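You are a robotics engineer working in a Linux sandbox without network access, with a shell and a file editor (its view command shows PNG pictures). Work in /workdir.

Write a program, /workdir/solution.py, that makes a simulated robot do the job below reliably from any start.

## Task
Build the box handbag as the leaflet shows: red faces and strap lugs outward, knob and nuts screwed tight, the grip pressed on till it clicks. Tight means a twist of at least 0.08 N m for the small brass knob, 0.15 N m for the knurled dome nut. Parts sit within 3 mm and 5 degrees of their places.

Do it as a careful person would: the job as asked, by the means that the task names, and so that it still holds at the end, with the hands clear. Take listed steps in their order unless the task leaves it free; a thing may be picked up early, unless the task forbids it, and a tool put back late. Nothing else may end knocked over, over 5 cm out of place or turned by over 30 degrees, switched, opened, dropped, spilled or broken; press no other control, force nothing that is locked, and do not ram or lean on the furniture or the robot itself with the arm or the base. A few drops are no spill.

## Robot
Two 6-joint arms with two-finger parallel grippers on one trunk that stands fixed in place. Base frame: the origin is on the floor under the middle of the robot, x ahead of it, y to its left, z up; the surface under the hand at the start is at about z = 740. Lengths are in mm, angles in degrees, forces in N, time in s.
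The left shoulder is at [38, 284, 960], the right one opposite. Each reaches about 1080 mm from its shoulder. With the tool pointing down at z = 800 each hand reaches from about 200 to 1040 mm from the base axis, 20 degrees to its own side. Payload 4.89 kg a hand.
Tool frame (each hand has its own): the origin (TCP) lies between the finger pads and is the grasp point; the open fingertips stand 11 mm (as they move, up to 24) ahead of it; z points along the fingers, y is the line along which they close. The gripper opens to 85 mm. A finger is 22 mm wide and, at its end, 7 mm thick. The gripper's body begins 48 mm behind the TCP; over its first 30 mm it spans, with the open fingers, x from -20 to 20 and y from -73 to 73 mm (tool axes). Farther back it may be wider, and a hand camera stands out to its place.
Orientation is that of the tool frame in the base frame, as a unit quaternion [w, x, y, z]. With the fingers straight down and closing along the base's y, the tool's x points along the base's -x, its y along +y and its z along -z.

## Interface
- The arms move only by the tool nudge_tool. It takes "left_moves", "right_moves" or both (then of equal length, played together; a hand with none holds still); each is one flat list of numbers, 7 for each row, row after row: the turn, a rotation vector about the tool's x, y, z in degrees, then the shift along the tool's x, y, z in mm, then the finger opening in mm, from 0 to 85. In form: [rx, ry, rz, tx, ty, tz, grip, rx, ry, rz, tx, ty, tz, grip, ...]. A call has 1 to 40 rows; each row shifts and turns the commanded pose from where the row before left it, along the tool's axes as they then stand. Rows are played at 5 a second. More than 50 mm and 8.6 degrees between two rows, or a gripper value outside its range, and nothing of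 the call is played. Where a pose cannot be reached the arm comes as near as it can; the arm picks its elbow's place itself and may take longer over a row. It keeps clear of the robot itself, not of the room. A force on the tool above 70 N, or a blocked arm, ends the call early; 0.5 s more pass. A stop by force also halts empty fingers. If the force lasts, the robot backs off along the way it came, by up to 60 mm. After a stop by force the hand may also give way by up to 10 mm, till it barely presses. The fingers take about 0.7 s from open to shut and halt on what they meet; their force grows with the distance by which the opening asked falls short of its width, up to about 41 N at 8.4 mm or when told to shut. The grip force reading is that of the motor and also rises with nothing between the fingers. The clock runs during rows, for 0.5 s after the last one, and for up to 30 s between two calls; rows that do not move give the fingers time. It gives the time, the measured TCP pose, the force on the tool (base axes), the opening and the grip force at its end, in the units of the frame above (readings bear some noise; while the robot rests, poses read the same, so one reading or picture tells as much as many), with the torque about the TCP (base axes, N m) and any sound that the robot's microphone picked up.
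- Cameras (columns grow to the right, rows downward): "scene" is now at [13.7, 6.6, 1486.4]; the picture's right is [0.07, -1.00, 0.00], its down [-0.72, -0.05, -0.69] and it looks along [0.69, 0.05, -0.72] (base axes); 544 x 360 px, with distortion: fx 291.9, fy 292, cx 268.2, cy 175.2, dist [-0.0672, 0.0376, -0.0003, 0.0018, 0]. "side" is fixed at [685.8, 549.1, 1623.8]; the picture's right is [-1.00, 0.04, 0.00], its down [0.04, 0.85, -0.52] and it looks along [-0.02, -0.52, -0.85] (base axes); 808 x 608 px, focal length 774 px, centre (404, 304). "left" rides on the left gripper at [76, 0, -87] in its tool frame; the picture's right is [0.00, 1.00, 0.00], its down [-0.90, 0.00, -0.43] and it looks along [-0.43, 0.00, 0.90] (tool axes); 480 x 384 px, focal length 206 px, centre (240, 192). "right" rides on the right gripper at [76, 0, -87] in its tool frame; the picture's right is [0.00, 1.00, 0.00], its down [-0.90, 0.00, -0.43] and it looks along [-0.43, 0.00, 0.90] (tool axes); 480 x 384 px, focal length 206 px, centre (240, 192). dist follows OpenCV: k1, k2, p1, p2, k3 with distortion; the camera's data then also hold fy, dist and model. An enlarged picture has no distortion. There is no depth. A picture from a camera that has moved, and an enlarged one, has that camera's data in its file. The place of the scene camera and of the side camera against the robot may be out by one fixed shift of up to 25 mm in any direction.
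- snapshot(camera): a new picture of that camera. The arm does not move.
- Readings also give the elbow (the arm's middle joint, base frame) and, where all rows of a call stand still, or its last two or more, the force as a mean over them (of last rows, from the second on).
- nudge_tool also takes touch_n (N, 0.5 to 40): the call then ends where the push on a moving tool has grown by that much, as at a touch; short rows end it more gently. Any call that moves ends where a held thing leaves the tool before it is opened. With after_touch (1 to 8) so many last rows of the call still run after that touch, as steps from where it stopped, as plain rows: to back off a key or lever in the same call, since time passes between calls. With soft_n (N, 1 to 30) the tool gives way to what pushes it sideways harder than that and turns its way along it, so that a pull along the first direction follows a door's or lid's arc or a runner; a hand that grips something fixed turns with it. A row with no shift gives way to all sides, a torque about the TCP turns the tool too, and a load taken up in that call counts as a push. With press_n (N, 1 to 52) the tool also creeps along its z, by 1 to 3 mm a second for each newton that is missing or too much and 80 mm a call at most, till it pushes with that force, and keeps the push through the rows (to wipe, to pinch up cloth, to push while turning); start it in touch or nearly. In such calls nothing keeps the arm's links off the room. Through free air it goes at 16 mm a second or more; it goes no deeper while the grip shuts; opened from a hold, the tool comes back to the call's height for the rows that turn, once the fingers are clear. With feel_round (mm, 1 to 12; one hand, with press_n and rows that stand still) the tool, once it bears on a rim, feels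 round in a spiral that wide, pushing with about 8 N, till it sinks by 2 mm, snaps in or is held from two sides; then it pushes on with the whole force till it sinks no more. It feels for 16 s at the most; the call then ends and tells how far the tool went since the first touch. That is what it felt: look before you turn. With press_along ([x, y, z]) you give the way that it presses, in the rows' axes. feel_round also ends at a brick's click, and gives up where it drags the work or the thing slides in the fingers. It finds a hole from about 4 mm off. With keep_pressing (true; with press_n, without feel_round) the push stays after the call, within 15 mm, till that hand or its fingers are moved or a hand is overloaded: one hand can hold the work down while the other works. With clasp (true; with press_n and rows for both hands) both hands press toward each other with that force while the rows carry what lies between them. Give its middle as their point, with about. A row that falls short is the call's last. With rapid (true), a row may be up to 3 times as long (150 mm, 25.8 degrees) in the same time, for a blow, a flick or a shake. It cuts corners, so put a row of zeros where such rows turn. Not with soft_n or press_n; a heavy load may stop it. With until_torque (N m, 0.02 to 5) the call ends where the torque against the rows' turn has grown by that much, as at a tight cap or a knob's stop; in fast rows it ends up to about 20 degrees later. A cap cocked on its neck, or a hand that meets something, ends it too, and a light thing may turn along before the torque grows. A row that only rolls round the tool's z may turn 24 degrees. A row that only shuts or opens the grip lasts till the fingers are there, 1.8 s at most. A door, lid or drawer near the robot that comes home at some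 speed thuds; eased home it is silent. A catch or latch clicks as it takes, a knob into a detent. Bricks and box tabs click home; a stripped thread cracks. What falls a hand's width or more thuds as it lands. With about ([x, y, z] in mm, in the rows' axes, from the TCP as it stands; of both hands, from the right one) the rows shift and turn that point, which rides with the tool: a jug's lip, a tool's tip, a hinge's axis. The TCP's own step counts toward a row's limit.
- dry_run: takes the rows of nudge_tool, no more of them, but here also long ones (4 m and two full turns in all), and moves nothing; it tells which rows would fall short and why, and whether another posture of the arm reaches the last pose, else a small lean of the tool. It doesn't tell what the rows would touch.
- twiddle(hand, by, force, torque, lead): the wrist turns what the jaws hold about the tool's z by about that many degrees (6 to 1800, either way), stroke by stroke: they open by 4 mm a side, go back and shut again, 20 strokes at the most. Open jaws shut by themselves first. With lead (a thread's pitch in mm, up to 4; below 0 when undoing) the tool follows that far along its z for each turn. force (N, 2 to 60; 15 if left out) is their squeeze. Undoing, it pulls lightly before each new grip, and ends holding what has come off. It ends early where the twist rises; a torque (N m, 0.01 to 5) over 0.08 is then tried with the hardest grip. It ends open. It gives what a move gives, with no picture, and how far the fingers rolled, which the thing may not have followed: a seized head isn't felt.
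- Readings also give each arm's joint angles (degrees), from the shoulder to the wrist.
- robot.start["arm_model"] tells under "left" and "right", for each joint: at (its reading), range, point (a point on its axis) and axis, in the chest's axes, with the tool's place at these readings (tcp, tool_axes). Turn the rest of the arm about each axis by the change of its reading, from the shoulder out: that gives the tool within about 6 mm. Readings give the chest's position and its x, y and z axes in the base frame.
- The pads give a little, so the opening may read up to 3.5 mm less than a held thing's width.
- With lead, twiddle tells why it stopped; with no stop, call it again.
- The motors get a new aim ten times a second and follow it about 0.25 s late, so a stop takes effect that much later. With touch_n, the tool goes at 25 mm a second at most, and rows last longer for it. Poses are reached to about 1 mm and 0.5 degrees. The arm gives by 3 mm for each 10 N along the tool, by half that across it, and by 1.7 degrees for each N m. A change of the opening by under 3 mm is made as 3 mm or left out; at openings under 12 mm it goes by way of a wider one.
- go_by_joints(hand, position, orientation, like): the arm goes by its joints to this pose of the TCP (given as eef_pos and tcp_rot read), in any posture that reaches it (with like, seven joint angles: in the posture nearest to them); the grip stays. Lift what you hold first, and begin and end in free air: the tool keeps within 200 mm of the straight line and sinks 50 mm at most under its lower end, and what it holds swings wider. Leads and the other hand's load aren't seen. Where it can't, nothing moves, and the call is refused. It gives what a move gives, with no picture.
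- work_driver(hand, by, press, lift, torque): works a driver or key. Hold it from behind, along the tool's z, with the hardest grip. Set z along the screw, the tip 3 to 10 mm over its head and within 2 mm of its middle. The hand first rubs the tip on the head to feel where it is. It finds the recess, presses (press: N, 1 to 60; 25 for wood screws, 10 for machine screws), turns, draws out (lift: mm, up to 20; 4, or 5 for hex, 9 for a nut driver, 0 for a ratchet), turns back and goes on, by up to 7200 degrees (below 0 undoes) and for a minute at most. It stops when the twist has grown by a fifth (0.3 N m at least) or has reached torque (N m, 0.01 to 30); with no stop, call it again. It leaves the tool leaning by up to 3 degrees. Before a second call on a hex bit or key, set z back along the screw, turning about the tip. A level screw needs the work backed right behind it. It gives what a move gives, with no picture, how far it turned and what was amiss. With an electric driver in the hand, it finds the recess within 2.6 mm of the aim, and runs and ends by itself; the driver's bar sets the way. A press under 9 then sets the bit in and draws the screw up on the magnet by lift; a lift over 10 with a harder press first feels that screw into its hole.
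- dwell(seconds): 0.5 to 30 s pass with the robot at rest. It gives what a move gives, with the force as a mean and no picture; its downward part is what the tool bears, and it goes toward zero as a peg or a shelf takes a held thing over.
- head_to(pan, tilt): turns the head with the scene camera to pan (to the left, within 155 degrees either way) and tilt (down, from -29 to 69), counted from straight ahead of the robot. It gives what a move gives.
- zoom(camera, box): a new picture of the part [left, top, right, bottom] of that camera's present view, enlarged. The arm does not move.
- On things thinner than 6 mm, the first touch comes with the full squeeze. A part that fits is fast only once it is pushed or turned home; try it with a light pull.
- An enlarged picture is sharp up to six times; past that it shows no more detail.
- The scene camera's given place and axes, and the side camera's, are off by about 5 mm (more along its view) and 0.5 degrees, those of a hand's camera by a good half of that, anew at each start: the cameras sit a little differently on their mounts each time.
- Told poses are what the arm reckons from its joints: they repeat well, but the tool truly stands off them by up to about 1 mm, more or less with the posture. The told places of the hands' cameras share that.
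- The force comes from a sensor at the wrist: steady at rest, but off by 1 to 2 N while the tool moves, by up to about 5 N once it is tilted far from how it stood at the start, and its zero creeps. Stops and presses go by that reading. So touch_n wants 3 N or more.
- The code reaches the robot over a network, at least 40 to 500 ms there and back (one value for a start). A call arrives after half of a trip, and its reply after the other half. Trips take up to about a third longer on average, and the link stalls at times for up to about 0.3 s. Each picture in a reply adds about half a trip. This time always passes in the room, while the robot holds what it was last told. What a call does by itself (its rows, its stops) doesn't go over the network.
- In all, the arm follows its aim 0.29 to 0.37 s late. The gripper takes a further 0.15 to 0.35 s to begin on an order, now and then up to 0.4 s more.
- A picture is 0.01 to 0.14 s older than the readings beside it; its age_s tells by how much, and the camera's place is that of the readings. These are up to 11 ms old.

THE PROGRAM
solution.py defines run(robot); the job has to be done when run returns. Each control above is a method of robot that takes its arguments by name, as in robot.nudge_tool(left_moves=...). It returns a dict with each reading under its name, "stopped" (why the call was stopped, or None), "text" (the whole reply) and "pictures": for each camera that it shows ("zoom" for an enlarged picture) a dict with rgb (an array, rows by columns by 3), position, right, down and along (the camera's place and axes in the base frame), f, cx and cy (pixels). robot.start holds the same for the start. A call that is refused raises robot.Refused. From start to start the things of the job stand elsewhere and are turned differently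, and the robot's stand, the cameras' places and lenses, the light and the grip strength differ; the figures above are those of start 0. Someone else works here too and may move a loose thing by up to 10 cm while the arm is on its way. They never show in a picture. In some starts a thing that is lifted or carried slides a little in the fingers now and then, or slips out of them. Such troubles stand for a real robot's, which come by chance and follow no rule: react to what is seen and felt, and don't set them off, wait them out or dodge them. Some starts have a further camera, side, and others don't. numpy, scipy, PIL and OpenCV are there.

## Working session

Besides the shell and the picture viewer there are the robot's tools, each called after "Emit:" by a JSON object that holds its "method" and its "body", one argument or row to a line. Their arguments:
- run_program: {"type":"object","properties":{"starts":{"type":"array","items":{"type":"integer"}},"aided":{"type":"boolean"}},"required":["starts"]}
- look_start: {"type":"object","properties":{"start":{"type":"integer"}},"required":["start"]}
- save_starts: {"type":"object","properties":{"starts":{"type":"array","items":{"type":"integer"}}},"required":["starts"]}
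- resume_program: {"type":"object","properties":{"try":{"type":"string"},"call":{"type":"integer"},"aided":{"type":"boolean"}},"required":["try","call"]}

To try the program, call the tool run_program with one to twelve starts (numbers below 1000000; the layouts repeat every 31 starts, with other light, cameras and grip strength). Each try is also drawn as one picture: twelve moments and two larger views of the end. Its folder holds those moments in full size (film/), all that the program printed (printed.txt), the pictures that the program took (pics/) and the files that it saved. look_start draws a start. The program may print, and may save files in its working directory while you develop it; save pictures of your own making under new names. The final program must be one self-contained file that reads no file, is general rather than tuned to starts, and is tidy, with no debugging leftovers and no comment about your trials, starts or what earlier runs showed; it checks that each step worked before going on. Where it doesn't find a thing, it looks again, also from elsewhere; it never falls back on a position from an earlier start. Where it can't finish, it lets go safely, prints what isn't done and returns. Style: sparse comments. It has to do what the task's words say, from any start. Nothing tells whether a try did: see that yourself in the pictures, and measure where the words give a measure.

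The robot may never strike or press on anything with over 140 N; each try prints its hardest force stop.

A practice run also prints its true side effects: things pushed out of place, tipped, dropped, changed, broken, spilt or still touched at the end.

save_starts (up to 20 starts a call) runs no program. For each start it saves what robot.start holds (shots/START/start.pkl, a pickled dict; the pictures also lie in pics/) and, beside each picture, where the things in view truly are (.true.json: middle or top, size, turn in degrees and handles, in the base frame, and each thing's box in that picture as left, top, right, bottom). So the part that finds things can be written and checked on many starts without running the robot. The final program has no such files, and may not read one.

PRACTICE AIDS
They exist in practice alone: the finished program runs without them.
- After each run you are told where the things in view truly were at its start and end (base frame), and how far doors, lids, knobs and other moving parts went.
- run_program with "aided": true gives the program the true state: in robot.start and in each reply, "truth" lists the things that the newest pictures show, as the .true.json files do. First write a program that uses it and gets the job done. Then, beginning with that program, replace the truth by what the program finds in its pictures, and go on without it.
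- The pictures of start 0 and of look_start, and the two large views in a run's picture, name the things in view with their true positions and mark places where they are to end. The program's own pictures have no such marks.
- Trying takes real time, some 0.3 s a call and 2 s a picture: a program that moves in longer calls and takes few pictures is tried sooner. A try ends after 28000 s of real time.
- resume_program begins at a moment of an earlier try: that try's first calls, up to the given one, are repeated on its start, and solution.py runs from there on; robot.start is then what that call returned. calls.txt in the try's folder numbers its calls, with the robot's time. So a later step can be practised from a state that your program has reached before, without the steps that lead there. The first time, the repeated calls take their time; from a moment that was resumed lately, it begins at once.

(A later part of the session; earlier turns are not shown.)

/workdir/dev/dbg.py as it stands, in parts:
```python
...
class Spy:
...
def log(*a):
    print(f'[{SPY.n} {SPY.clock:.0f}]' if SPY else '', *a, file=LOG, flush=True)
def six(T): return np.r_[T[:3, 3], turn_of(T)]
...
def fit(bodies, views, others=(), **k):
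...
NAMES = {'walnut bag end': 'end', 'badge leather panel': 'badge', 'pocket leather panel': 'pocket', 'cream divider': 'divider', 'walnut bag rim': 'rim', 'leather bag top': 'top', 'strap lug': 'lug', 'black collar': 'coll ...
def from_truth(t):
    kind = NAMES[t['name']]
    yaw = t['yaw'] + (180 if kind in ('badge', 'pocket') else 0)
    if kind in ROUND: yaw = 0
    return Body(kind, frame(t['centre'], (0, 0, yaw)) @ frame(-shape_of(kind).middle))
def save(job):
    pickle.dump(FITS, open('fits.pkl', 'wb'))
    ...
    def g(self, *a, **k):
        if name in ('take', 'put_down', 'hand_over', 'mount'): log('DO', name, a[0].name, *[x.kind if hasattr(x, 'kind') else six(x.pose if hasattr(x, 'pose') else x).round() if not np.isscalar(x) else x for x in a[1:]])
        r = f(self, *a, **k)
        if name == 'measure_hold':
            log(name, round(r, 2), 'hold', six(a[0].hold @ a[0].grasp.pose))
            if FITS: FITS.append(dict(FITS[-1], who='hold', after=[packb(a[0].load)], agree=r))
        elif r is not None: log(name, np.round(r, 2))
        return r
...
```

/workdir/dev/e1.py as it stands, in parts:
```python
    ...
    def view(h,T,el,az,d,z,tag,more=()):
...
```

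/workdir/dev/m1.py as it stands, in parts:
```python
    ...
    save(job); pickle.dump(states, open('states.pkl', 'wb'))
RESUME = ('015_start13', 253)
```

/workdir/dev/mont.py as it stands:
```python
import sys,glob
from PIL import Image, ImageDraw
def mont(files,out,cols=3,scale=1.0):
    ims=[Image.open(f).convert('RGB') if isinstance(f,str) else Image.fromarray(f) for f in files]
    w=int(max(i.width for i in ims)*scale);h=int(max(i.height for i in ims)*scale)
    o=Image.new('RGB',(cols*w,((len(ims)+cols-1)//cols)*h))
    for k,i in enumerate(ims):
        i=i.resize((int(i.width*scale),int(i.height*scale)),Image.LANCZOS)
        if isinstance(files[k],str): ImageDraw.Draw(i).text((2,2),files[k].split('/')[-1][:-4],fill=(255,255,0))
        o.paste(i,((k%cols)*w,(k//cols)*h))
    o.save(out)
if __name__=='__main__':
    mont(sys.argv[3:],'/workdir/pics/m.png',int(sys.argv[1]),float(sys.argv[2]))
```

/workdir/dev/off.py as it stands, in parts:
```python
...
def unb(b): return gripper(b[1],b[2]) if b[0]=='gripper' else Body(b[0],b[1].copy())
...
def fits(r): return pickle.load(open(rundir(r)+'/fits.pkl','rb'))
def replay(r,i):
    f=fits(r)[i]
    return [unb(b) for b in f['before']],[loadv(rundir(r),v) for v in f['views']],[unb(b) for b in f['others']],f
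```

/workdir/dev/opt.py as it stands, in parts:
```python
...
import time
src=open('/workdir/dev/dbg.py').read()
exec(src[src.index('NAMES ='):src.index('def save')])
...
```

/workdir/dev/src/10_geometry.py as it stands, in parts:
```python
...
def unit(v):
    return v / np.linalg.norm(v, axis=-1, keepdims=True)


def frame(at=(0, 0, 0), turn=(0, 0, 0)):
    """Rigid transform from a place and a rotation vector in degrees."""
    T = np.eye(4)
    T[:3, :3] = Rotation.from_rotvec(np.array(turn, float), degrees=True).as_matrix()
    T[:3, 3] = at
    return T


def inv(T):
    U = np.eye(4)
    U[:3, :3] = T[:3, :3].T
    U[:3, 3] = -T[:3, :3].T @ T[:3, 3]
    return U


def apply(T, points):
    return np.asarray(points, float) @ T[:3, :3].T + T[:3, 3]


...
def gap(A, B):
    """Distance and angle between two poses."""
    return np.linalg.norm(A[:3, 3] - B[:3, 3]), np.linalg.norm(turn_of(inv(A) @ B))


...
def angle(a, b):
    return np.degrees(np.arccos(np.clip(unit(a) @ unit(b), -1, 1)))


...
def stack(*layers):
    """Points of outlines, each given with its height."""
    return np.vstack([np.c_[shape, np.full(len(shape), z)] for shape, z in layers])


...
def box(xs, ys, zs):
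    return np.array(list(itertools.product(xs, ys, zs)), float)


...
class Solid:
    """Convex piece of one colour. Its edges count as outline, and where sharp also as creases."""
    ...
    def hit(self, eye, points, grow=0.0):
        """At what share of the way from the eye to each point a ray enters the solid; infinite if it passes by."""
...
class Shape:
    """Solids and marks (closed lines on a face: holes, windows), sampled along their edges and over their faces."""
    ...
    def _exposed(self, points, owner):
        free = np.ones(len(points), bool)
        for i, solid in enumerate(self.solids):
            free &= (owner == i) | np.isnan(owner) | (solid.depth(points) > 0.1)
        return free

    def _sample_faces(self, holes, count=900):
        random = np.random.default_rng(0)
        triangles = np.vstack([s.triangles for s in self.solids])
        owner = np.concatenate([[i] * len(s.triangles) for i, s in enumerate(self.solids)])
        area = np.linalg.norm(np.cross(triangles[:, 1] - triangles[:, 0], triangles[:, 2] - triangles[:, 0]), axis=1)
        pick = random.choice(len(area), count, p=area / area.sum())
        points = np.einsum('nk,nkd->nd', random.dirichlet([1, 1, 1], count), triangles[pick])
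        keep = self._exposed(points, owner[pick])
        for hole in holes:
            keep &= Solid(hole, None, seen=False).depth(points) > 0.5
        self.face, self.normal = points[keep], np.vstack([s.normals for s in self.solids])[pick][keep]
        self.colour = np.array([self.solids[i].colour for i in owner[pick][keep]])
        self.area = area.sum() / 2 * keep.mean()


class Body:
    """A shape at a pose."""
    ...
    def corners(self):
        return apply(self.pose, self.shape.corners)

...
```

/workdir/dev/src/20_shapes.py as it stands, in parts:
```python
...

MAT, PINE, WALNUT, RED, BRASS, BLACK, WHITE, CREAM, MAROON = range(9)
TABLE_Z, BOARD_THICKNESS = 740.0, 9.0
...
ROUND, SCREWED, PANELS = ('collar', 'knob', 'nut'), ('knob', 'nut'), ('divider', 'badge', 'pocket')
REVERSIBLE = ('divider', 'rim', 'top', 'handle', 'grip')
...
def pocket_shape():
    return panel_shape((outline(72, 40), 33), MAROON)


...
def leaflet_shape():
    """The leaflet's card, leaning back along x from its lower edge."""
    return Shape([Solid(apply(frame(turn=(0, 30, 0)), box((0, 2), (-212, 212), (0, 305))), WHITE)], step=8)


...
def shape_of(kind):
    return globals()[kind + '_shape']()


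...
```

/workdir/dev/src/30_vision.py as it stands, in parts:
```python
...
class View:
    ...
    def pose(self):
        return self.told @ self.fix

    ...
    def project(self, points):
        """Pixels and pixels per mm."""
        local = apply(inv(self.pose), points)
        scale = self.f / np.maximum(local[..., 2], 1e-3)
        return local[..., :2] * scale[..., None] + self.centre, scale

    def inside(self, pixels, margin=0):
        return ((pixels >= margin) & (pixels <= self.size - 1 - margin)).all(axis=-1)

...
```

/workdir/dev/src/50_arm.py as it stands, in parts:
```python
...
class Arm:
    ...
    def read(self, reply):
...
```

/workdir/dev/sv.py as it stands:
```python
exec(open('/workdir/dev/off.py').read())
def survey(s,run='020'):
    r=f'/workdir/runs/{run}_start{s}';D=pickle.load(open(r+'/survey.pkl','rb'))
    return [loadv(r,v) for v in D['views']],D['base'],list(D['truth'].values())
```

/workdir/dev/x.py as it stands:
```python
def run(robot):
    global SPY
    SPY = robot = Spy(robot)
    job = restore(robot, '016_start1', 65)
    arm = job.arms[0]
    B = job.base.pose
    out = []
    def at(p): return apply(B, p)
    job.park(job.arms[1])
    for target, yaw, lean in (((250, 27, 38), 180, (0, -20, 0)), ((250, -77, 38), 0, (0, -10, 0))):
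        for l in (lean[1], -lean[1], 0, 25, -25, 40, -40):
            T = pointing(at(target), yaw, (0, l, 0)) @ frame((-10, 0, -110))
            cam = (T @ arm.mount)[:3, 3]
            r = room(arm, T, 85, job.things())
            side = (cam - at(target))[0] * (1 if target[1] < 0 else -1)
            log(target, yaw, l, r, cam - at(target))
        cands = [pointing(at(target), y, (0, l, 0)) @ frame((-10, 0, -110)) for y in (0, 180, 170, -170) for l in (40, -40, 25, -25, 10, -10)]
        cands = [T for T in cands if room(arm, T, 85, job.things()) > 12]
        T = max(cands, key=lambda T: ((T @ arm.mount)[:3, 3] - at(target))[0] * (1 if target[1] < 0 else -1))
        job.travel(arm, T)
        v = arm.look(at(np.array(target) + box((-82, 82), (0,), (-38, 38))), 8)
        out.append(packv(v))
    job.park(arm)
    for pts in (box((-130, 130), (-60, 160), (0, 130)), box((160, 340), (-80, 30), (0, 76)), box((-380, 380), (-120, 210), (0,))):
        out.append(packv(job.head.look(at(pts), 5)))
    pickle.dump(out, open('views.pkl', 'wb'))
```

View /workdir/pics/m.png

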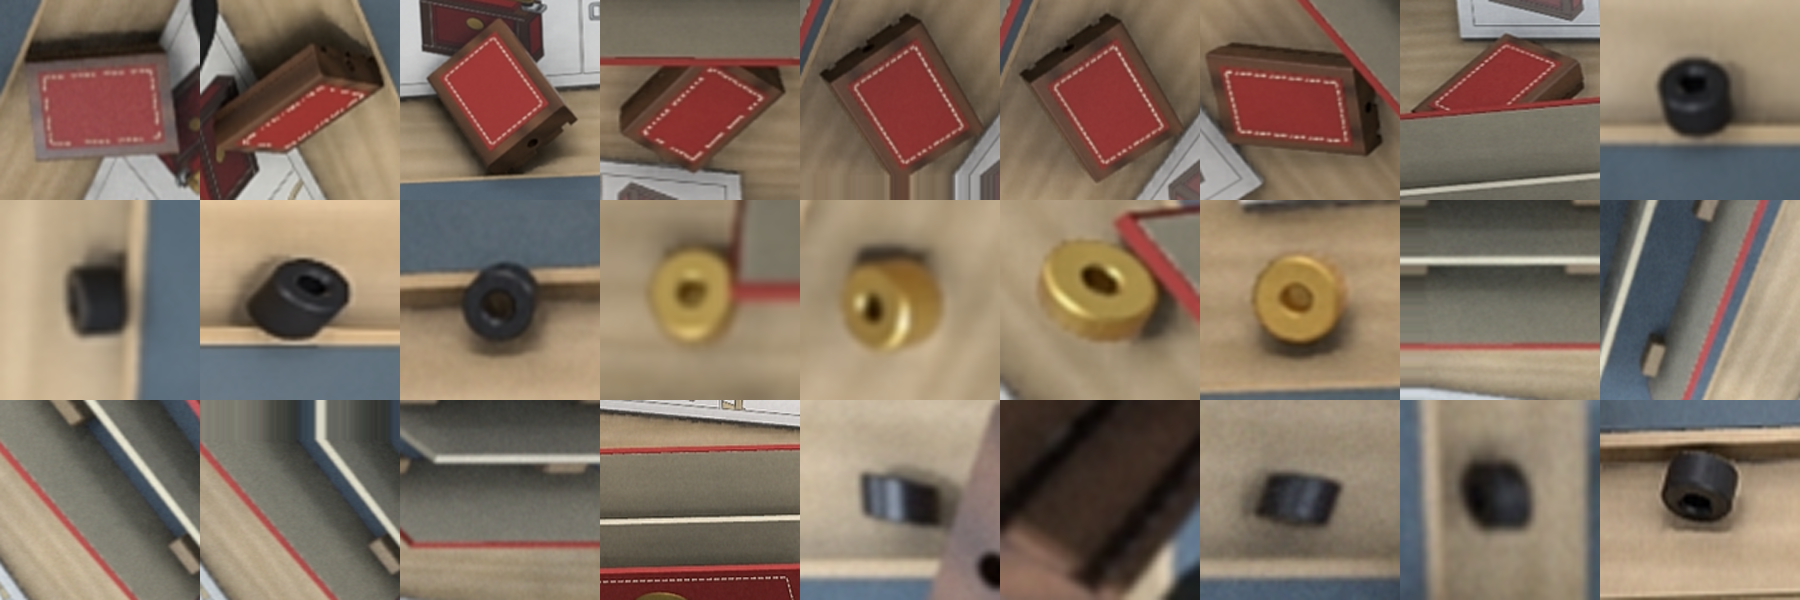

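```bash
cd /workdir; export OMP_NUM_THREADS=1 OPENBLAS_NUM_THREADS=1; sed -i 's/, CREAM, MAROON = range(9)/, CREAM = range(8)/; s/(outline(72, 40), 33), MAROON)/(outline(72, 40), 33), RED)/' dev/src/20_shapes.py
python3 - <<'E'
p='/workdir/dev/src/40_finding.py';s=open(p).read()
s=s.rstrip()+'''


# Brightness, warmth and pinkness of the materials (log scale): their means, then their spreads.
SHADES, SPREADS = np.array([[(-0.25, -0.28, 0.02), (0.25, 0.035, 0.025)], [(0.12, 0.28, -0.02), (0.25, 0.04, 0.03)],
                            [(-0.5, 0.33, 0.15), (0.42, 0.13, 0.04)], [(-0.45, 0.72, 0.72), (0.42, 0.16, 0.18)],
                            [(-0.05, 0.65, -0.31), (0.45, 0.16, 0.07)], [(-0.7, -0.07, 0.09), (0.42, 0.06, 0.04)],
                            [(0.55, -0.06, 0.06), (0.22, 0.06, 0.035)], [(-0.22, 0.125, -0.015), (0.3, 0.04, 0.03)]]).transpose(1, 0, 2)
SIDES = np.array([frame(turn=t) for t in ((0, 0, 0), (180, 0, 0), (90, 0, 0), (-90, 0, 0), (0, 90, 0), (0, -90, 0))])
LOOK_ALIKE = {'nut': 'knob', 'knob': 'nut', 'badge': 'pocket', 'pocket': 'badge'}


class Sheet:
    """A view at half size, with the depth and the material that each pixel should show; no depth where that is unknown."""

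    def __init__(self, view, known):
        self.view, self.size = view, view.size // 2
        small = cv2.resize(view.rgb, tuple(self.size.tolist()), interpolation=cv2.INTER_AREA)
        self.shades = np.log(small + 12.0) @ np.array([(1 / 3, 1, 1), (1 / 3, 0, -2), (1 / 3, -1, 1)])
        pixels = 2 * np.dstack(np.meshgrid(*map(np.arange, self.size))) + 0.5
        self.rays = apply(view.pose, np.dstack([(pixels - view.centre) / view.f, np.ones(small.shape[:2])]))
        self.depth, self.material = np.full(small.shape[:2], np.inf), np.full(small.shape[:2], -1)
        for body in known + view.hands:
            self.draw(body, body in view.hands or body.kind == 'leaflet')
        self.depth[self.material < 0] = 0

    def draw(self, body, blind=False):
        back = inv(body.pose)
        for solid in body.shape.solids:
            pixels, scale = self.view.project(apply(body.pose, solid.points))
            behind = scale > self.view.f
            if behind.all():
                continue
            bounds = (pixels.min(axis=0) / 2 - 6, pixels.max(axis=0) / 2 + 6)
            low, high = ((0, 0), self.size) if behind.any() else np.clip(bounds, 0, self.size).astype(int)
            window = np.s_[low[1]:high[1], low[0]:high[0]]
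            depth = solid.hit(apply(back, self.view.eye), apply(back, self.rays[window]), 3.0 if blind else 0.3)
            nearer = depth < self.depth[window]
            self.depth[window][nearer], self.material[window][nearer] = depth[nearer], -1 if blind else solid.colour

    def gains(self, points, colours):
        """Which points show, and how much (-1 to 1) their pixels speak for these materials and against the expected ones."""
        pixels, scale = self.view.project(points)
        i, j = np.moveaxis(np.clip(pixels / 2, 0, self.size - 1).astype(int), -1, 0)
        shown = self.view.inside(pixels) & (self.view.f / scale < self.depth[j, i] + 3)
        chance = self.chance[j, i, colours]
        usual = self.chance[j, i, self.material[j, i]] + 0.3 * (self.chance[j, i, MAT] + self.chance[j, i, PINE])
        return shown, (chance - usual) / (chance + usual + 1)


class Finder:
    """Finds things in views as the poses at which their colours explain what the known things do not."""

    def __init__(self, views, known, board):
        self.views, self.known, self.board = views, list(known), board
        self.sheets, self.random = [Sheet(view, self.known) for view in views], np.random.default_rng()
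        for camera in {view.camera for view in views}:
            sheets = [sheet for sheet in self.sheets if sheet.view.camera == camera]
            cast = np.median(np.vstack([s.shades[s.material == m][::7] - SHADES[m] for s in sheets for m in (MAT, PINE)]), axis=0)
            for sheet in sheets:
                off = (((sheet.shades - cast)[..., None, :] - SHADES) / SPREADS) ** 2
                sheet.chance = np.exp(-0.5 * off.sum(axis=-1)) * 0.05 / SPREADS.prod(axis=1)

    def add(self, body):
        self.known.append(body)
        for sheet in self.sheets:
            sheet.draw(body)

    def rate(self, shape, poses, count=400):
        """For poses: the mean gain over what shows of the shape, and how much shows, summed over the views."""
        turn = poses[:, :3, :3].transpose(0, 2, 1)
        points, normals = shape.face[:count] @ turn + poses[:, None, :3, 3], shape.normal[:count] @ turn
        gained, seen = np.zeros((2, len(poses)))
        for sheet in self.sheets:
            pixels, scale = sheet.view.project(points.mean(axis=1))
            near = sheet.view.inside(pixels, -shape.radius * np.minimum(scale, 5)[:, None])
            if near.any():
                facing = np.maximum(np.einsum('nkd,nd->nk', normals[near], unit(sheet.view.eye - points[near].mean(axis=1))), 0)
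                shown, gain = sheet.gains(points[near], shape.colour[:count])
                gained[near] += (facing * shown * gain).mean(axis=1)
                seen[near] += (facing * shown).mean(axis=1)
        return gained, seen

    def guesses(self, shape, count):
        """Random poses that bring a point of the shape onto a pixel of its colour that nothing explains."""
        eyes, rays, colours = [], [], []
        for sheet, colour in itertools.product(self.sheets, np.unique(shape.colour)):
            usual = np.take_along_axis(sheet.chance, sheet.material[..., None], axis=2)[..., 0]
            odd = (sheet.chance[..., colour] > 2 + 2 * usual) & (sheet.depth > 0)
            found = sheet.rays[cv2.erode(odd.astype(np.uint8), np.ones((2, 2))) > 0] - sheet.view.eye
            rays.append(found)
            eyes.append(np.broadcast_to(sheet.view.eye, found.shape))
            colours.append(np.full(len(found), colour))
        eyes, rays, colours = map(np.concatenate, (eyes, rays, colours))
        if not len(rays):
            return np.zeros((0, 4, 4))
        sample = self.random.integers(len(shape.face), size=count)
        pick = self.random.integers(len(rays), size=count)
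        for colour in np.unique(colours):
            alike = shape.colour[sample] == colour
            pick[alike] = self.random.choice(np.flatnonzero(colours == colour), alike.sum())
        poses = SIDES[self.random.choice(6, count, p=[0.5] + [0.1] * 5)]
        poses[:, :3, :3] = Rotation.from_rotvec(self.random.uniform(0, 7, (count, 1)) * Z).as_matrix() @ poses[:, :3, :3]
        ground = TABLE_Z + self.random.choice([0, 0, 9, 9, 9, 17, 21, 115], count)
        anchor = np.einsum('nij,nj->ni', poses[:, :3, :3], shape.face[sample])
        height = ground + anchor[:, 2] - (poses[:, 2, :3] @ shape.corners.T).min(axis=1)
        poses[:, :3, 3] = eyes[pick] + rays[pick] * ((height - eyes[pick, 2]) / rays[pick, 2])[:, None] - anchor
        return poses

    def improve(self, shape, poses, reach, rounds=8):
        """Jiggles poses in ever smaller steps toward a higher gain; returns them, the best first."""
        for k in np.linspace(1, 0.12, rounds) ** 1.5:
            steps = self.random.normal(size=(len(poses), 40, 6)) * (1, 1, 0.4, 0.6, 0.6, 1) * k * reach
            steps *= self.random.random(steps.shape) < 0.5
            steps[:, 0] = 0
            trials = np.repeat(poses[:, None], 40, axis=1).reshape(-1, 4, 4)
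            middle, steps = trials[:, :3, :3] @ shape.middle + trials[:, :3, 3], steps.reshape(-1, 6)
            trials[:, :3, :3] = Rotation.from_rotvec(steps[:, 3:] * 1.5 / shape.radius).as_matrix() @ trials[:, :3, :3]
            trials[:, :3, 3] = middle + steps[:, :3] - trials[:, :3, :3] @ shape.middle
            score = self.score(shape, trials, int(60 / np.sqrt(k))).reshape(-1, 40)
            poses = trials.reshape(-1, 40, 4, 4)[np.arange(len(poses)), score.argmax(axis=1)]
        return poses[np.argsort(-self.score(shape, poses, 400))]

    def score(self, shape, poses, count):
        gained, seen = self.rate(shape, poses, count)
        return gained / np.sqrt(seen + 1)

    def search(self, shape):
        """Likely poses, the best first."""
        poses = self.guesses(shape, 5000)
        if not len(poses):
            return poses
        poses, kept = poses[np.argsort(-self.score(shape, poses, 50))], []
        middles = poses[:, :3, :3] @ shape.middle + poses[:, :3, 3]
        for i in range(len(poses)):
            if len(kept) < 20 and (np.linalg.norm(middles[kept] - middles[i], axis=1) < shape.radius).sum() < 5:
                kept.append(i)
        return self.improve(shape, poses[kept], 3 + shape.radius / 8)
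'''
open(p,'w').write(s)
E
cat > dev/det.py <<'E'
exec(open('/workdir/dev/sv.py').read())
import time
exec('NAMES'+open('/workdir/dev/dbg.py').read().split('\nNAMES')[1].split('def save')[0])
ORDER='badge divider pocket rim top end end handle grip lug lug nut nut knob collar collar'.split()
for s in map(int,sys.argv[1:]):
    V,B,T=survey(s);V=V[:-1];t0=time.time()
    known=[Body(k,B) for k in ('table','board','base')]
    F=Finder(V,known,known[1]);print('==',s,round(time.time()-t0,1))
    for kind in ORDER:
        t0=time.time();sh=shape_of(kind);P=F.search(sh);g,se=F.rate(sh,P)
        b=Body(kind,P[0]);t1=time.time()-t0
        tt=min((t for t in T if NAMES.get(t['name'])==kind),key=lambda t:np.linalg.norm(b.middle-t['centre']))
        e0=b.middle-tt['centre'];a=fit([b],V,F.known,search=3)
        far=[i for i in range(len(P)) if np.linalg.norm(apply(P[i],sh.middle)-b.middle)>sh.radius][:1]
        print(f'{kind:8}',f'q {g[0]/se[0]:.2f} seen {se[0]:.1f}','next',[(round(g[i]/se[i],2),round(se[i],1)) for i in far],e0.round(),f'{a:.2f}',(b.middle-tt['centre']).round(),'tilt',round(angle(b.pose[:3,2],Z)),tt['tilt'],f'{t1:.1f}s {time.time()-t0:.1f}s'.replace('np.float64',''))
        F.add(b)
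E
python3 dev/det.py 18 13 | sed 's/np.float64//g'
```

```text
== 18 2.0
badge    q 0.47 seen 2.7 next [((0.47), (1.7))] [3. 2. 0.] 0.77 [ 2. -0.  3.] tilt 1 2 2.5s 3.1s
divider  q 0.85 seen 1.9 next [((0.5), (1.2))] [55.  3. -3.] 0.77 [51.  1.  9.] tilt 3 0 3.2s 3.6s
pocket   q 0.66 seen 0.9 next [((0.15), (1.4))] [ -24. -592.  -49.] 0.28 [ -32. -590.  -43.] tilt 87 2 2.0s 2.5s
rim      q 0.87 seen 2.7 next [((0.15), (1.6))] [ 3. -0. -3.] 0.81 [1. 0. 0.] tilt 1 0 2.4s 3.0s
top      q 0.41 seen 2.0 next [((0.35), (1.7))] [ 53. 601.  17.] 0.58 [ 41. 598.  34.] tilt 106 0 2.8s 3.4s
end      q 0.66 seen 1.0 next [((0.51), (0.9))] [1. 2. 1.] 0.69 [1. 0. 0.] tilt 2 0 2.4s 3.0s
end      q 0.53 seen 0.9 next [((0.22), (1.1))] [-1.  1.  3.] 0.73 [1. 1. 0.] tilt 180 0 2.1s 2.7s
handle   q 0.74 seen 1.7 next [((0.14), (0.8))] [2. 0. 2.] 0.67 [1. 0. 2.] tilt 0 0 2.3s 2.9s
grip     q 0.68 seen 1.7 next [((0.68), (1.7))] [405. 188.   1.] 0.40 [385. 195.  24.] tilt 139 0 1.9s 2.2s
lug      q 0.98 seen 2.3 next [((0.98), (2.3))] [328. 107.  -9.] 0.38 [326. 109.  -8.] tilt 42 0 1.8s 2.1s
lug      q 0.97 seen 2.3 next [((0.98), (2.3))] [397. 101.  13.] 0.16 [388. 106.  19.] tilt 57 0 1.7s 2.1s
nut      q 0.65 seen 3.0 next [((0.57), (1.4))] [ 2. -1. -1.] 0.67 [1. 1. 1.] tilt 3 0 2.3s 2.9s
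nut      q 0.53 seen 1.3 next [((0.41), (1.9))] [-1.  1.  5.] 0.79 [0. 0. 0.] tilt 95 180 1.8s 2.0s
knob     q 0.52 seen 2.0 next [((0.26), (1.0))] [ 4. -0. -2.] 0.74 [ 1.  0. -1.] tilt 2 0 1.7s 1.9s
collar   q 0.88 seen 1.2 next [((0.89), (1.2))] [-61. 333.   8.] 0.50 [-62. 333.   9.] tilt 17 0 1.8s 1.9s
collar   q 0.88 seen 1.2 next [((0.66), (1.8))] [-61. 313.   8.] 0.59 [-61. 313.  10.] tilt 24 0 1.6s 1.8s
== 13 2.3
badge    q 0.46 seen 2.8 next [((0.27), (2.6))] [ 2. -1. -2.] 0.77 [ 1. -1.  1.] tilt 2 2 2.9s 3.6s
divider  q 0.86 seen 2.1 next [((0.46), (1.2))] [55.  4. -5.] 0.79 [50. -1.  9.] tilt 2 0 3.6s 4.1s
pocket   q 0.54 seen 2.6 next [((0.16), (2.0))] [-105. -486.  -43.] 0.30 [-111. -485.  -22.] tilt 78 2 2.5s 3.3s
rim      q 0.86 seen 2.4 next [((0.32), (0.4))] [-1. -0.  2.] 0.85 [-0. -1.  1.] tilt 0 0 2.5s 3.1s
top      q 0.40 seen 1.8 next [((0.2), (1.0))] [ 58. 508.   8.] 0.42 [ 54. 508.  23.] tilt 87 0 2.4s 2.9s
end      q 0.55 seen 1.4 next [((0.55), (0.8))] [ 1. -2.  6.] 0.80 [-1. -1.  1.] tilt 0 0 2.3s 3.0s
end      q 0.54 seen 0.8 next [((0.22), (1.2))] [-2. -1.  2.] 0.80 [-0. -1.  1.] tilt 0 0 2.0s 2.5s
handle   q 0.69 seen 1.9 next [((0.49), (0.4))] [ 1. -4. -1.] 0.77 [-0. -1.  0.] tilt 0 0 2.6s 3.4s
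grip     q 0.69 seen 1.7 next [((0.67), (1.4))] [453. 106.  11.] 0.43 [452. 104.  10.] tilt 93 0 2.3s 3.0s
lug      q 0.99 seen 2.3 next [((0.99), (2.3))] [363. -95.  -4.] 0.36 [ 355. -100.    9.] tilt 48 0 2.6s 3.1s
lug      q 0.98 seen 2.0 next [((0.98), (1.9))] [ 353. -141.    7.] 0.36 [ 360. -144.   -2.] tilt 57 0 2.0s 2.3s
nut      q 0.70 seen 1.3 next [((0.64), (1.2))] [-2.  1.  0.] 0.74 [-2.  1.  2.] tilt 59 121 1.7s 1.9s
nut      q 0.66 seen 1.1 next [((0.32), (1.9))] [-0. -1.  2.] 0.85 [-0. -1.  1.] tilt 4 0 1.7s 1.9s
knob     q 0.46 seen 2.0 next [((0.43), (1.1))] [ 0. -1.  0.] 0.65 [-1. -1. -2.] tilt 161 0 1.8s 2.1s
collar   q 0.59 seen 2.4 next [((0.91), (1.1))] [ 0. -1.  0.] 0.79 [-0. -1.  0.] tilt 55 0 1.6s 1.9s
collar   q 0.93 seen 1.1 next [((0.91), (1.1))] [ 42. -42.   8.] 0.52 [ 42. -43.   3.] tilt 23 49 1.6s 1.8s
```

```bash
cd /workdir; export OMP_NUM_THREADS=1 OPENBLAS_NUM_THREADS=1; python3 - <<'E'
p='dev/src/10_geometry.py';s=open(p).read()
s=s.replace('''        keep = self._exposed(points, owner[pick])
        for hole in holes:
            keep &= Solid(hole, None, seen=False).depth(points) > 0.5
        self.face, self.normal = points[keep], np.vstack([s.normals for s in self.solids])[pick][keep]
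''','''        normals = np.vstack([s.normals for s in self.solids])[pick]
        keep = self._exposed(points + 0.12 * normals, owner[pick])
        for hole in holes:
            keep &= Solid(hole, None, seen=False).depth(points) > 0.5
        self.face, self.normal = points[keep], normals[keep]
''').replace("        self.area = area.sum() / 2 * keep.mean()\n","")
open(p,'w').write(s)
p='dev/src/20_shapes.py';s=open(p).read()
s=s.replace('''    return Shape([Solid(apply(frame(turn=(0, 30, 0)), box((0, 2), (-212, 212), (0, 305))), WHITE)], step=8)''','''    return Shape([Solid(apply(frame(turn=(0, 30, 0)), box((0, 2), (-212, 212), (0, 305))), WHITE),
                  Solid(box((3, 200), (-212, 212), (0, 2)), WHITE, seen=False)], step=8)''')
open(p,'w').write(s)
p='dev/src/40_finding.py';s=open(p).read()
s=s.replace("LOOK_ALIKE = {'nut': 'knob', 'knob': 'nut', 'badge': 'pocket', 'pocket': 'badge'}\n","")
s=s.replace("def __init__(self, views, known, board):\n        self.views, self.known, self.board = views, list(known), board","def __init__(self, views, known):\n        self.views, self.known = views, list(known)")
s=s.replace("self.draw(body, body in view.hands or body.kind == 'leaflet')\n        self.depth[self.material < 0] = 0","self.draw(body)\n        self.depth[self.material < 0] = 0")
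s=s.replace("def draw(self, body, blind=False):\n        back = inv(body.pose)","def draw(self, body):\n        back, blind = inv(body.pose), body in self.view.hands or body.kind == 'leaflet'")
s=s.replace("self.depth[window][nearer], self.material[window][nearer] = depth[nearer], -1 if blind else solid.colour","self.depth[window][nearer] = 0 if blind else depth[nearer]\n            self.material[window][nearer] = -1 if blind else solid.colour")
s+='''
    def leaflet(self, board):
        """The leaflet, which stands on the table behind the board."""
        places = itertools.product(range(-400, 401, 20), range(-400, -110, 15), range(-130, -49, 5))
        poses = np.array([board @ frame((x, y, -BOARD_THICKNESS), (0, 0, yaw)) for x, y, yaw in places])
        leaflet = Body('leaflet', poses[self.score(shape_of('leaflet'), poses, 150).argmax()])
        fit([leaflet], self.views, self.known, search=20, reaches=(10, 6, 4, 2), spread=(20, 20, 0, 0, 0, 5))
        return leaflet

    def judge(self, body):
        """Fits a body to the edges in the views; returns how well its edges and its colours agree."""
        views = [v for v in self.views if v.inside(v.project(body.middle)[0], -body.shape.radius)]
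        agree = fit([body], views, self.known, reaches=(4, 2.5, 1.5, 1, 0.7))
        gained, seen = self.rate(body.shape, body.pose[None])
        return agree, gained[0] / (seen[0] + 0.1), seen[0]

    def variants(self, kinds, poses):
        """Bodies of look-alike kinds at the first pose, each way up."""
        shape = shape_of(kinds[0])
        frames = [pose @ frame(shape.middle) for pose in poses]
        if kinds[0] in ROUND:
            frames = [frame(frames[0][:3, 3])] + [T for T in frames if gap(T, frames[0])[0] < 6][:3]
        turns = [(0, 0, 0), (180, 0, 0)] + [(0, 180, 0), (0, 0, 180)] * (kinds[0] not in ROUND + REVERSIBLE)
        turns += [(90, 0, 0), (-90, 0, 0)] * (kinds[0] == 'grip')
        for kind in kinds:
            poses = [T @ frame(turn=turn) @ frame(-shape_of(kind).middle) for T in frames[:4 if kind in ROUND else 1] for turn in turns]
            yield from (Body(kind, pose) for pose in poses)
'''
open(p,'w').write(s)
E
cat > dev/det.py <<'E'
exec(open('/workdir/dev/sv.py').read())
import time
exec('NAMES'+open('/workdir/dev/dbg.py').read().split('\nNAMES')[1].split('def save')[0])
ORDER='badge divider pocket rim top end end handle grip lug lug nut nut knob collar collar'.split()
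for s in map(int,sys.argv[1:]):
    V,B,T=survey(s);V=V[:-1];t0=time.time()
    known=[Body(k,B) for k in ('table','board','base')]
    F=Finder(V,known);L=F.leaflet(B);F.add(L);print('==',s,round(time.time()-t0,1),six(inv(B)@L.pose))
    missing=list(ORDER)
    while missing:
        kind=missing[0]
        t0=time.time();sh=shape_of(kind);P=F.search(sh)
        kinds=[kind]+[k for g in (PANELS,SCREWED) if kind in g for k in g if k!=kind and k in missing]
        C=[(F.judge(b),b) for b in F.variants(kinds,P)]
        C.sort(key=lambda c:-(c[0][0]+0.5*c[0][1]));(a,q,se),b=C[0]
        tt=min((t for t in T if t['name'] in NAMES),key=lambda t:np.linalg.norm(b.middle-t['centre']))
        rest=[f'{c.kind[:3]}{angle(c.pose[:3,2],Z):.0f} {r[0]:.2f}/{r[1]:.2f}' for r,c in C[1:] if c.kind!=b.kind or angle(c.pose[:3,2],b.pose[:3,2])>15 or c.kind not in ROUND][:3]
        print(f'{b.kind:8}','' if NAMES[tt['name']]==b.kind else 'WRONG',f'{a:.2f}/{q:.2f} seen {se:.1f}',(b.middle-tt['centre']).round(),'tilt',round(angle(b.pose[:3,2],Z)),tt['tilt'],rest,f'{time.time()-t0:.1f}s')
        F.add(b);missing.remove(b.kind)
E
python3 dev/det.py 18 4 > /tmp/a.txt & python3 dev/det.py 13 16 > /tmp/b.txt; wait; cat /tmp/a.txt /tmp/b.txt
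```

```text
== 18 10.3 [ 103.2  -199.16   -9.      0.     -0.    -90.13]
badge    WRONG 0.63/0.78 seen 1.7 [ 1. -2. -0.] tilt 176 2 ['bad4 0.63/0.77', 'poc176 0.63/0.77', 'poc4 0.63/0.76'] 5.7s
pocket   WRONG 0.84/0.44 seen 1.5 [ 1.  0. -1.] tilt 179 0 ['div1 0.77/0.57', 'div179 0.77/0.53', 'poc1 0.51/-0.07'] 3.7s
divider   0.86/0.11 seen 1.7 [1. 0. 3.] tilt 1 0 ['div179 0.86/0.09'] 2.7s
rim       0.81/0.85 seen 2.7 [1. 0. 0.] tilt 1 0 ['rim179 0.81/0.83'] 3.4s
top       0.58/0.52 seen 2.2 [ 4. -0. -4.] tilt 3 0 ['top177 0.59/0.14'] 4.0s
end       0.69/0.56 seen 1.0 [1. 0. 0.] tilt 2 0 ['end178 0.68/0.57', 'end177 0.55/0.40', 'end4 0.56/0.37'] 4.6s
end       0.73/0.49 seen 0.9 [1. 1. 0.] tilt 180 0 ['end0 0.73/0.46', 'end179 0.56/0.34', 'end1 0.55/0.31'] 4.6s
handle    0.66/0.69 seen 1.7 [ 1. -0.  2.] tilt 1 0 ['han177 0.27/-0.17'] 3.9s
grip      0.80/0.71 seen 0.9 [0. 1. 3.] tilt 4 0 ['gri93 0.77/0.74', 'gri87 0.74/0.73', 'gri172 0.62/0.70'] 2.8s
lug       0.82/0.76 seen 1.9 [ 1.  0. -1.] tilt 177 0 ['lug3 0.83/0.75', 'lug3 0.67/0.69', 'lug177 0.67/0.65'] 2.5s
lug       0.84/0.77 seen 1.9 [ 1.  1. -0.] tilt 3 0 ['lug177 0.84/0.75', 'lug3 0.69/0.64', 'lug177 0.69/0.63'] 2.4s
nut       0.68/0.59 seen 3.1 [1. 1. 1.] tilt 5 0 ['nut176 0.67/0.55', 'nut176 0.67/0.55', 'nut176 0.67/0.55'] 5.3s
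nut       0.87/0.52 seen 1.4 [ 0. -0.  5.] tilt 8 180 ['nut179 0.89/0.47', 'nut179 0.88/0.47', 'nut179 0.88/0.46'] 4.8s
knob      0.74/0.48 seen 1.9 [ 1.  0. -1.] tilt 2 0 ['kno164 0.60/0.49', 'kno163 0.60/0.48', 'kno163 0.57/0.49'] 4.2s
collar    0.80/0.58 seen 1.7 [0. 1. 4.] tilt 44 0 ['col163 0.76/0.62', 'col136 0.80/0.54', 'col163 0.77/0.61'] 3.4s
collar    0.85/0.49 seen 1.8 [1. 0. 2.] tilt 178 0 ['col3 0.85/0.45', 'col2 0.85/0.45', 'col2 0.85/0.43'] 3.0s
== 4 10.9 [  22.95 -202.16   -9.      0.     -0.    -87.7 ]
badge    WRONG 0.87/0.80 seen 1.7 [-1. -0.  1.] tilt 179 2 ['bad1 0.87/0.79', 'poc179 0.87/0.79', 'poc1 0.87/0.78'] 6.9s
divider   0.57/0.54 seen 1.9 [ 3.  1. -5.] tilt 174 0 ['div6 0.57/0.54', 'poc7 0.57/0.50', 'poc170 0.37/-0.03'] 6.3s
pocket   WRONG 0.88/0.06 seen 1.5 [ 2. -0.  1.] tilt 178 2 ['poc2 0.88/0.05', 'poc4 0.59/0.28', 'poc177 0.57/0.31'] 6.3s
rim       0.88/0.83 seen 2.5 [-0. -0.  1.] tilt 0 0 ['rim180 0.88/0.81'] 5.1s
top       0.69/0.49 seen 2.5 [-0. -0. -5.] tilt 7 0 ['top172 0.78/0.14'] 4.4s
end       0.81/0.63 seen 1.4 [ 2.  1. -1.] tilt 178 0 ['end0 0.80/0.60', 'end4 0.64/0.37', 'end175 0.61/0.29'] 4.5s
end       0.33/0.30 seen 0.5 [ 18. -10.  -9.] tilt 78 87 ['end102 0.34/0.29', 'end76 0.32/0.21', 'end104 0.33/0.15'] 3.7s
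handle    0.76/0.62 seen 1.6 [-0. -0.  0.] tilt 0 0 ['han177 0.38/-0.25'] 3.1s
grip      0.90/0.63 seen 1.2 [ 0. -0.  2.] tilt 3 0 ['gri91 0.85/0.72', 'gri87 0.82/0.70', 'gri177 0.71/0.68'] 2.8s
lug       0.87/0.80 seen 2.2 [ 0. -0.  1.] tilt 0 0 ['lug180 0.87/0.78', 'lug0 0.69/0.69', 'lug180 0.69/0.65'] 3.2s
lug       0.87/0.80 seen 2.2 [ 0. -0.  1.] tilt 0 0 ['lug180 0.87/0.76', 'lug1 0.68/0.67', 'lug179 0.68/0.63'] 2.3s
nut       0.85/0.61 seen 1.9 [-0. -0.  1.] tilt 2 0 ['nut176 0.84/0.55', 'nut176 0.83/0.55', 'nut177 0.84/0.54'] 3.7s
nut       0.87/0.61 seen 1.6 [-0. -0.  1.] tilt 3 0 ['nut174 0.79/0.56', 'nut174 0.80/0.55', 'kno156 0.68/0.65'] 3.2s
knob      0.88/0.46 seen 2.0 [-0. -0.  1.] tilt 1 0 ['kno101 0.66/0.46', 'kno161 0.66/0.45', 'kno162 0.64/0.46'] 2.8s
collar    0.91/0.53 seen 2.1 [ 0. -0.  1.] tilt 178 0 ['col4 0.91/0.48', 'col2 0.91/0.48', 'col3 0.90/0.44'] 3.7s
collar    0.83/0.58 seen 0.9 [-0. -0.  1.] tilt 176 0 ['col4 0.83/0.55', 'col3 0.80/0.59', 'col9 0.79/0.58'] 2.8s
== 13 10.8 [ -37.24 -219.61   -9.      0.     -0.    -83.07]
divider  WRONG 0.78/0.76 seen 1.7 [-2. -1.  5.] tilt 177 2 ['div177 0.78/0.75', 'div3 0.78/0.75', 'div3 0.78/0.73'] 6.3s
badge    WRONG 0.36/0.37 seen 1.9 [ -1. -17.  13.] tilt 11 0 ['bad169 0.36/0.35', 'poc169 0.36/0.34', 'poc11 0.36/0.32'] 6.2s
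pocket   WRONG 0.71/0.41 seen 1.5 [ 1. -1.  2.] tilt 178 2 ['poc179 0.88/0.05', 'poc1 0.88/0.04', 'poc2 0.71/0.38'] 4.5s
rim       0.85/0.82 seen 2.5 [-0. -1.  1.] tilt 0 0 ['rim180 0.85/0.80'] 3.6s
top       0.85/0.19 seen 2.8 [-0. -1.  0.] tilt 172 0 ['top3 0.66/0.54'] 4.1s
end       0.79/0.54 seen 1.5 [-1. -1.  1.] tilt 180 0 ['end0 0.80/0.50', 'end3 0.56/0.31', 'end178 0.53/0.32'] 4.3s
end       0.61/0.51 seen 0.7 [-0. -1.  4.] tilt 1 0 ['end179 0.60/0.47', 'end179 0.51/0.27', 'end3 0.50/0.21'] 3.7s
handle    0.77/0.66 seen 1.9 [-0. -1.  0.] tilt 0 0 ['han178 0.32/-0.25'] 4.1s
grip      0.86/0.67 seen 0.9 [-0. -1.  1.] tilt 1 0 ['gri89 0.77/0.76', 'gri89 0.76/0.73', 'gri161 0.76/0.68'] 2.9s
lug       0.88/0.77 seen 2.0 [-0. -1.  0.] tilt 0 0 ['lug180 0.88/0.76', 'lug0 0.70/0.66', 'lug180 0.70/0.64'] 3.0s
lug       0.87/0.80 seen 1.8 [-0. -1.  0.] tilt 1 0 ['lug179 0.87/0.79', 'lug1 0.70/0.70', 'lug179 0.70/0.69'] 2.4s
nut       0.78/0.64 seen 1.3 [-4. -0.  4.] tilt 42 121 ['nut32 0.77/0.60', 'nut5 0.71/0.58', 'nut79 0.70/0.61'] 3.7s
nut       0.84/0.58 seen 1.2 [-0. -1.  1.] tilt 3 0 ['nut177 0.80/0.54', 'nut177 0.80/0.52', 'nut177 0.80/0.51'] 3.4s
knob      0.85/0.46 seen 2.2 [-0. -1.  1.] tilt 1 0 ['kno161 0.64/0.43', 'kno26 0.60/0.48', 'kno162 0.61/0.43'] 4.1s
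collar    0.91/0.56 seen 2.7 [-1. -1.  1.] tilt 178 0 ['col2 0.91/0.53', 'col2 0.91/0.52', 'col2 0.91/0.51'] 3.5s
collar    0.92/0.54 seen 1.3 [-0. -1. -0.] tilt 128 49 ['col51 0.92/0.50', 'col52 0.92/0.50', 'col23 0.82/0.44'] 3.4s
== 16 12.0 [  77.27 -225.47   -9.      0.      0.    -97.82]
divider  WRONG 0.57/0.74 seen 2.3 [ 5.  1. -6.] tilt 169 2 ['div11 0.57/0.70', 'div169 0.57/0.70', 'div11 0.57/0.68'] 9.3s
badge     0.81/0.51 seen 1.6 [ 2. -0.  1.] tilt 2 2 ['bad178 0.79/0.46', 'poc178 0.74/0.48', 'poc2 0.74/0.46'] 8.8s
pocket   WRONG 0.49/0.39 seen 1.4 [-3. -1. -4.] tilt 11 0 ['poc169 0.49/0.33', 'poc2 0.40/-0.28', 'poc178 0.39/-0.26'] 8.0s
rim       0.88/0.73 seen 1.5 [-0. -0.  0.] tilt 12 12 ['rim168 0.88/0.70'] 6.0s
top       0.78/0.52 seen 2.5 [ 0. -1.  1.] tilt 11 0 ['top171 0.79/0.16'] 5.3s
end       0.62/0.45 seen 1.5 [ 2. -1. -0.] tilt 94 90 ['end82 0.56/0.42', 'end97 0.48/0.23', 'end81 0.49/0.18'] 3.7s
end       0.46/0.54 seen 0.8 [ 8.  4. -2.] tilt 163 0 ['end157 0.48/0.50', 'end23 0.49/0.45', 'end16 0.42/0.39'] 2.8s
handle    0.73/0.66 seen 1.9 [ 0. -0.  0.] tilt 1 0 ['han176 0.26/-0.43'] 2.8s
grip      0.87/0.64 seen 1.1 [1. 0. 1.] tilt 4 0 ['gri88 0.69/0.73', 'gri92 0.62/0.70', 'gri155 0.56/0.54'] 2.6s
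lug       0.89/0.80 seen 2.1 [ 1. -0.  0.] tilt 1 0 ['lug179 0.89/0.79', 'lug2 0.70/0.73', 'lug178 0.70/0.69'] 2.7s
lug       0.87/0.77 seen 2.2 [ 1. -0.  0.] tilt 1 0 ['lug179 0.87/0.75', 'lug1 0.68/0.69', 'lug179 0.68/0.67'] 2.4s
nut       0.87/0.66 seen 2.5 [ 0. -0.  2.] tilt 5 0 ['nut174 0.80/0.63', 'nut168 0.75/0.62', 'nut166 0.72/0.60'] 5.0s
nut       0.83/0.61 seen 1.2 [ 1.  0. -0.] tilt 6 0 ['kno80 0.69/0.64', 'nut169 0.74/0.54', 'kno31 0.65/0.65'] 3.3s
knob      0.71/0.51 seen 1.1 [ 1. -0.  0.] tilt 1 0 ['kno165 0.59/0.49', 'kno166 0.59/0.47', 'kno164 0.56/0.48'] 2.4s
collar    0.86/0.55 seen 1.2 [ 0. -0.  0.] tilt 174 0 ['col6 0.86/0.53', 'col7 0.85/0.53', 'col11 0.83/0.55'] 1.9s
collar    0.88/0.60 seen 1.1 [ 1. -0.  0.] tilt 173 0 ['col7 0.88/0.57', 'col8 0.88/0.57', 'col8 0.88/0.57'] 2.0s
```

```bash
cd /workdir; export OMP_NUM_THREADS=1 OPENBLAS_NUM_THREADS=1; cat > /tmp/e.py <<'E'
exec(open('/workdir/dev/off.py').read())
ims=[]
def rect(v,T,w,h,k=4):
    g=np.stack([*np.meshgrid(np.arange(-w,w,1/k),np.arange(-h,h,1/k)),np.zeros((2*h*k,2*w*k))],-1)
    im=cv2.remap(v.rgb,v.project(apply(T,g))[0].astype(np.float32),None,cv2.INTER_CUBIC)
    for x in range(-w//10*10,w,10): im[:8,(x+w)*k if x+w>=0 else 0]=(0,255,0)
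    for y in range(-h//10*10,h,10): im[(y+h)*k if y+h>=0 else 0,:8]=(0,255,0)
    g=im[...,1].astype(float);return im,g
for r in ('016_start1','015_start13'):
  for i,f in enumerate(fits(r)):
    if f['who']=='measure' and f['after'][0][0] in('top','end') and 'axes' in f['k']:
        B,V,O,f=replay(r,i);b=unb(f['after'][0])
        for v in V:
            if b.kind=='top': T=b.pose@frame((0,0,11));w,h=80,30
            else:
                T=b.pose@frame((10.2,0,41))@frame(turn=(0,90,0));w,h=50,30
                if (v.eye-T[:3,3])@T[:3,2]<25: continue
            im,g=rect(v,T,w,h);ims.append(im)
            px=g[h*4-40:h*4+40].mean(0);py=g[:,w*4-80:w*4+80].mean(1)
            hp=lambda p:p-cv2.GaussianBlur(p[:,None],(0,0),6)[:,0]
            px,py=hp(px),hp(py);lx,ly=(70,21) if b.kind=='top' else (31,20)
            print(b.kind,[(np.argmax(p[int((c+a)*4):int((c+bb)*4)])/4+a) for p,c,l in((px,w,lx),(py,h,ly)) for a,bb in((-l,-l+6),(l-6,l))])
mont(ims,'/workdir/pics/m.png',3,1.0)
E
python3 /tmp/e.py | sed 's/np.float64//g'
```

```text
end [(-28.25), (27.75), (-19.0), (19.5)]
top [(-68.0), (69.75), (-19.0), (19.25)]
top [(-69.0), (68.25), (-19.5), (18.75)]
```

View /workdir/pics/m.png

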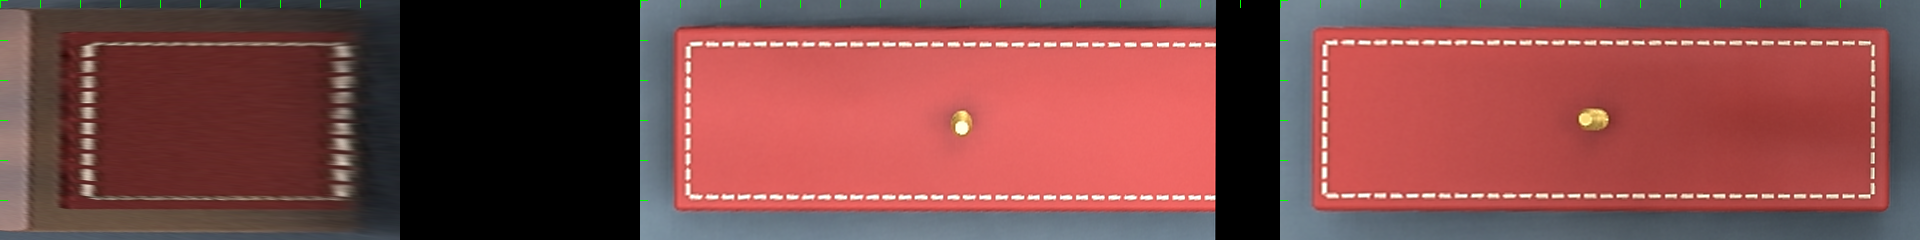

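```bash
cd /workdir; export OMP_NUM_THREADS=1 OPENBLAS_NUM_THREADS=1; cat > /tmp/e.py <<'E'
exec(open('/workdir/dev/sv.py').read())
exec('NAMES'+open('/workdir/dev/dbg.py').read().split('\nNAMES')[1].split('def save')[0])
ims=[]
def rect(v,T,w,h,k=4):
    g=np.stack([*np.meshgrid(np.arange(-w,w,1/k),np.arange(-h,h,1/k)),np.zeros((2*h*k,2*w*k))],-1)
    im=cv2.remap(v.rgb,v.project(apply(T,g))[0].astype(np.float32),None,cv2.INTER_CUBIC)
    return im,im[...,1].astype(float)
for s in (3,7,11,18):
    V,B,TT=survey(s)
    for t in TT:
        if NAMES.get(t['name']) not in ('end','grip') or t['tilt']>2: continue
        b=from_truth(t);fit([b],V[:-1],reaches=(1.5,1,.6),spread=(1,1,0,0,0,1))
        for v in V[:-1]:
            if b.kind=='end': T=b.pose@frame((10.2,0,41))@frame(turn=(0,90,0));w,h=50,30
            else: T=b.pose@frame((0,0,16));w,h=50,30
            if unit(v.eye-T[:3,3])@T[:3,2]<(0.5 if b.kind=='end' else .96) or not v.inside(v.project(T[:3,3])[0],45): continue
            im,g=rect(v,T,w,h);ims.append(im)
            px=g[h*4-40:h*4+40].mean(0);py=g[:,w*4-80:w*4+80].mean(1)
            hp=lambda p:p-cv2.GaussianBlur(p[:,None],(0,0),6)[:,0]
            px,py=hp(px),hp(py);lx,ly=(32,21)
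            if b.kind=='end':print(b.kind,[(np.argmax(p[int((c+a)*4):int((c+bb)*4)])/4+a) for p,c,l in((px,w,lx),(py,h,ly)) for a,bb in((-l,-l+6),(l-6,l))])
mont(ims[:12],'/workdir/pics/m.png',4,1.0)
E
python3 /tmp/e.py | sed 's/np.float64//g'
```

```text
end [(-30.75), (31.0), (-19.25), (18.75)]
end [(-30.75), (31.0), (-19.75), (18.5)]
end [(-30.75), (31.25), (-15.25), (19.75)]
end [(-32.0), (30.5), (-19.0), (19.0)]
```

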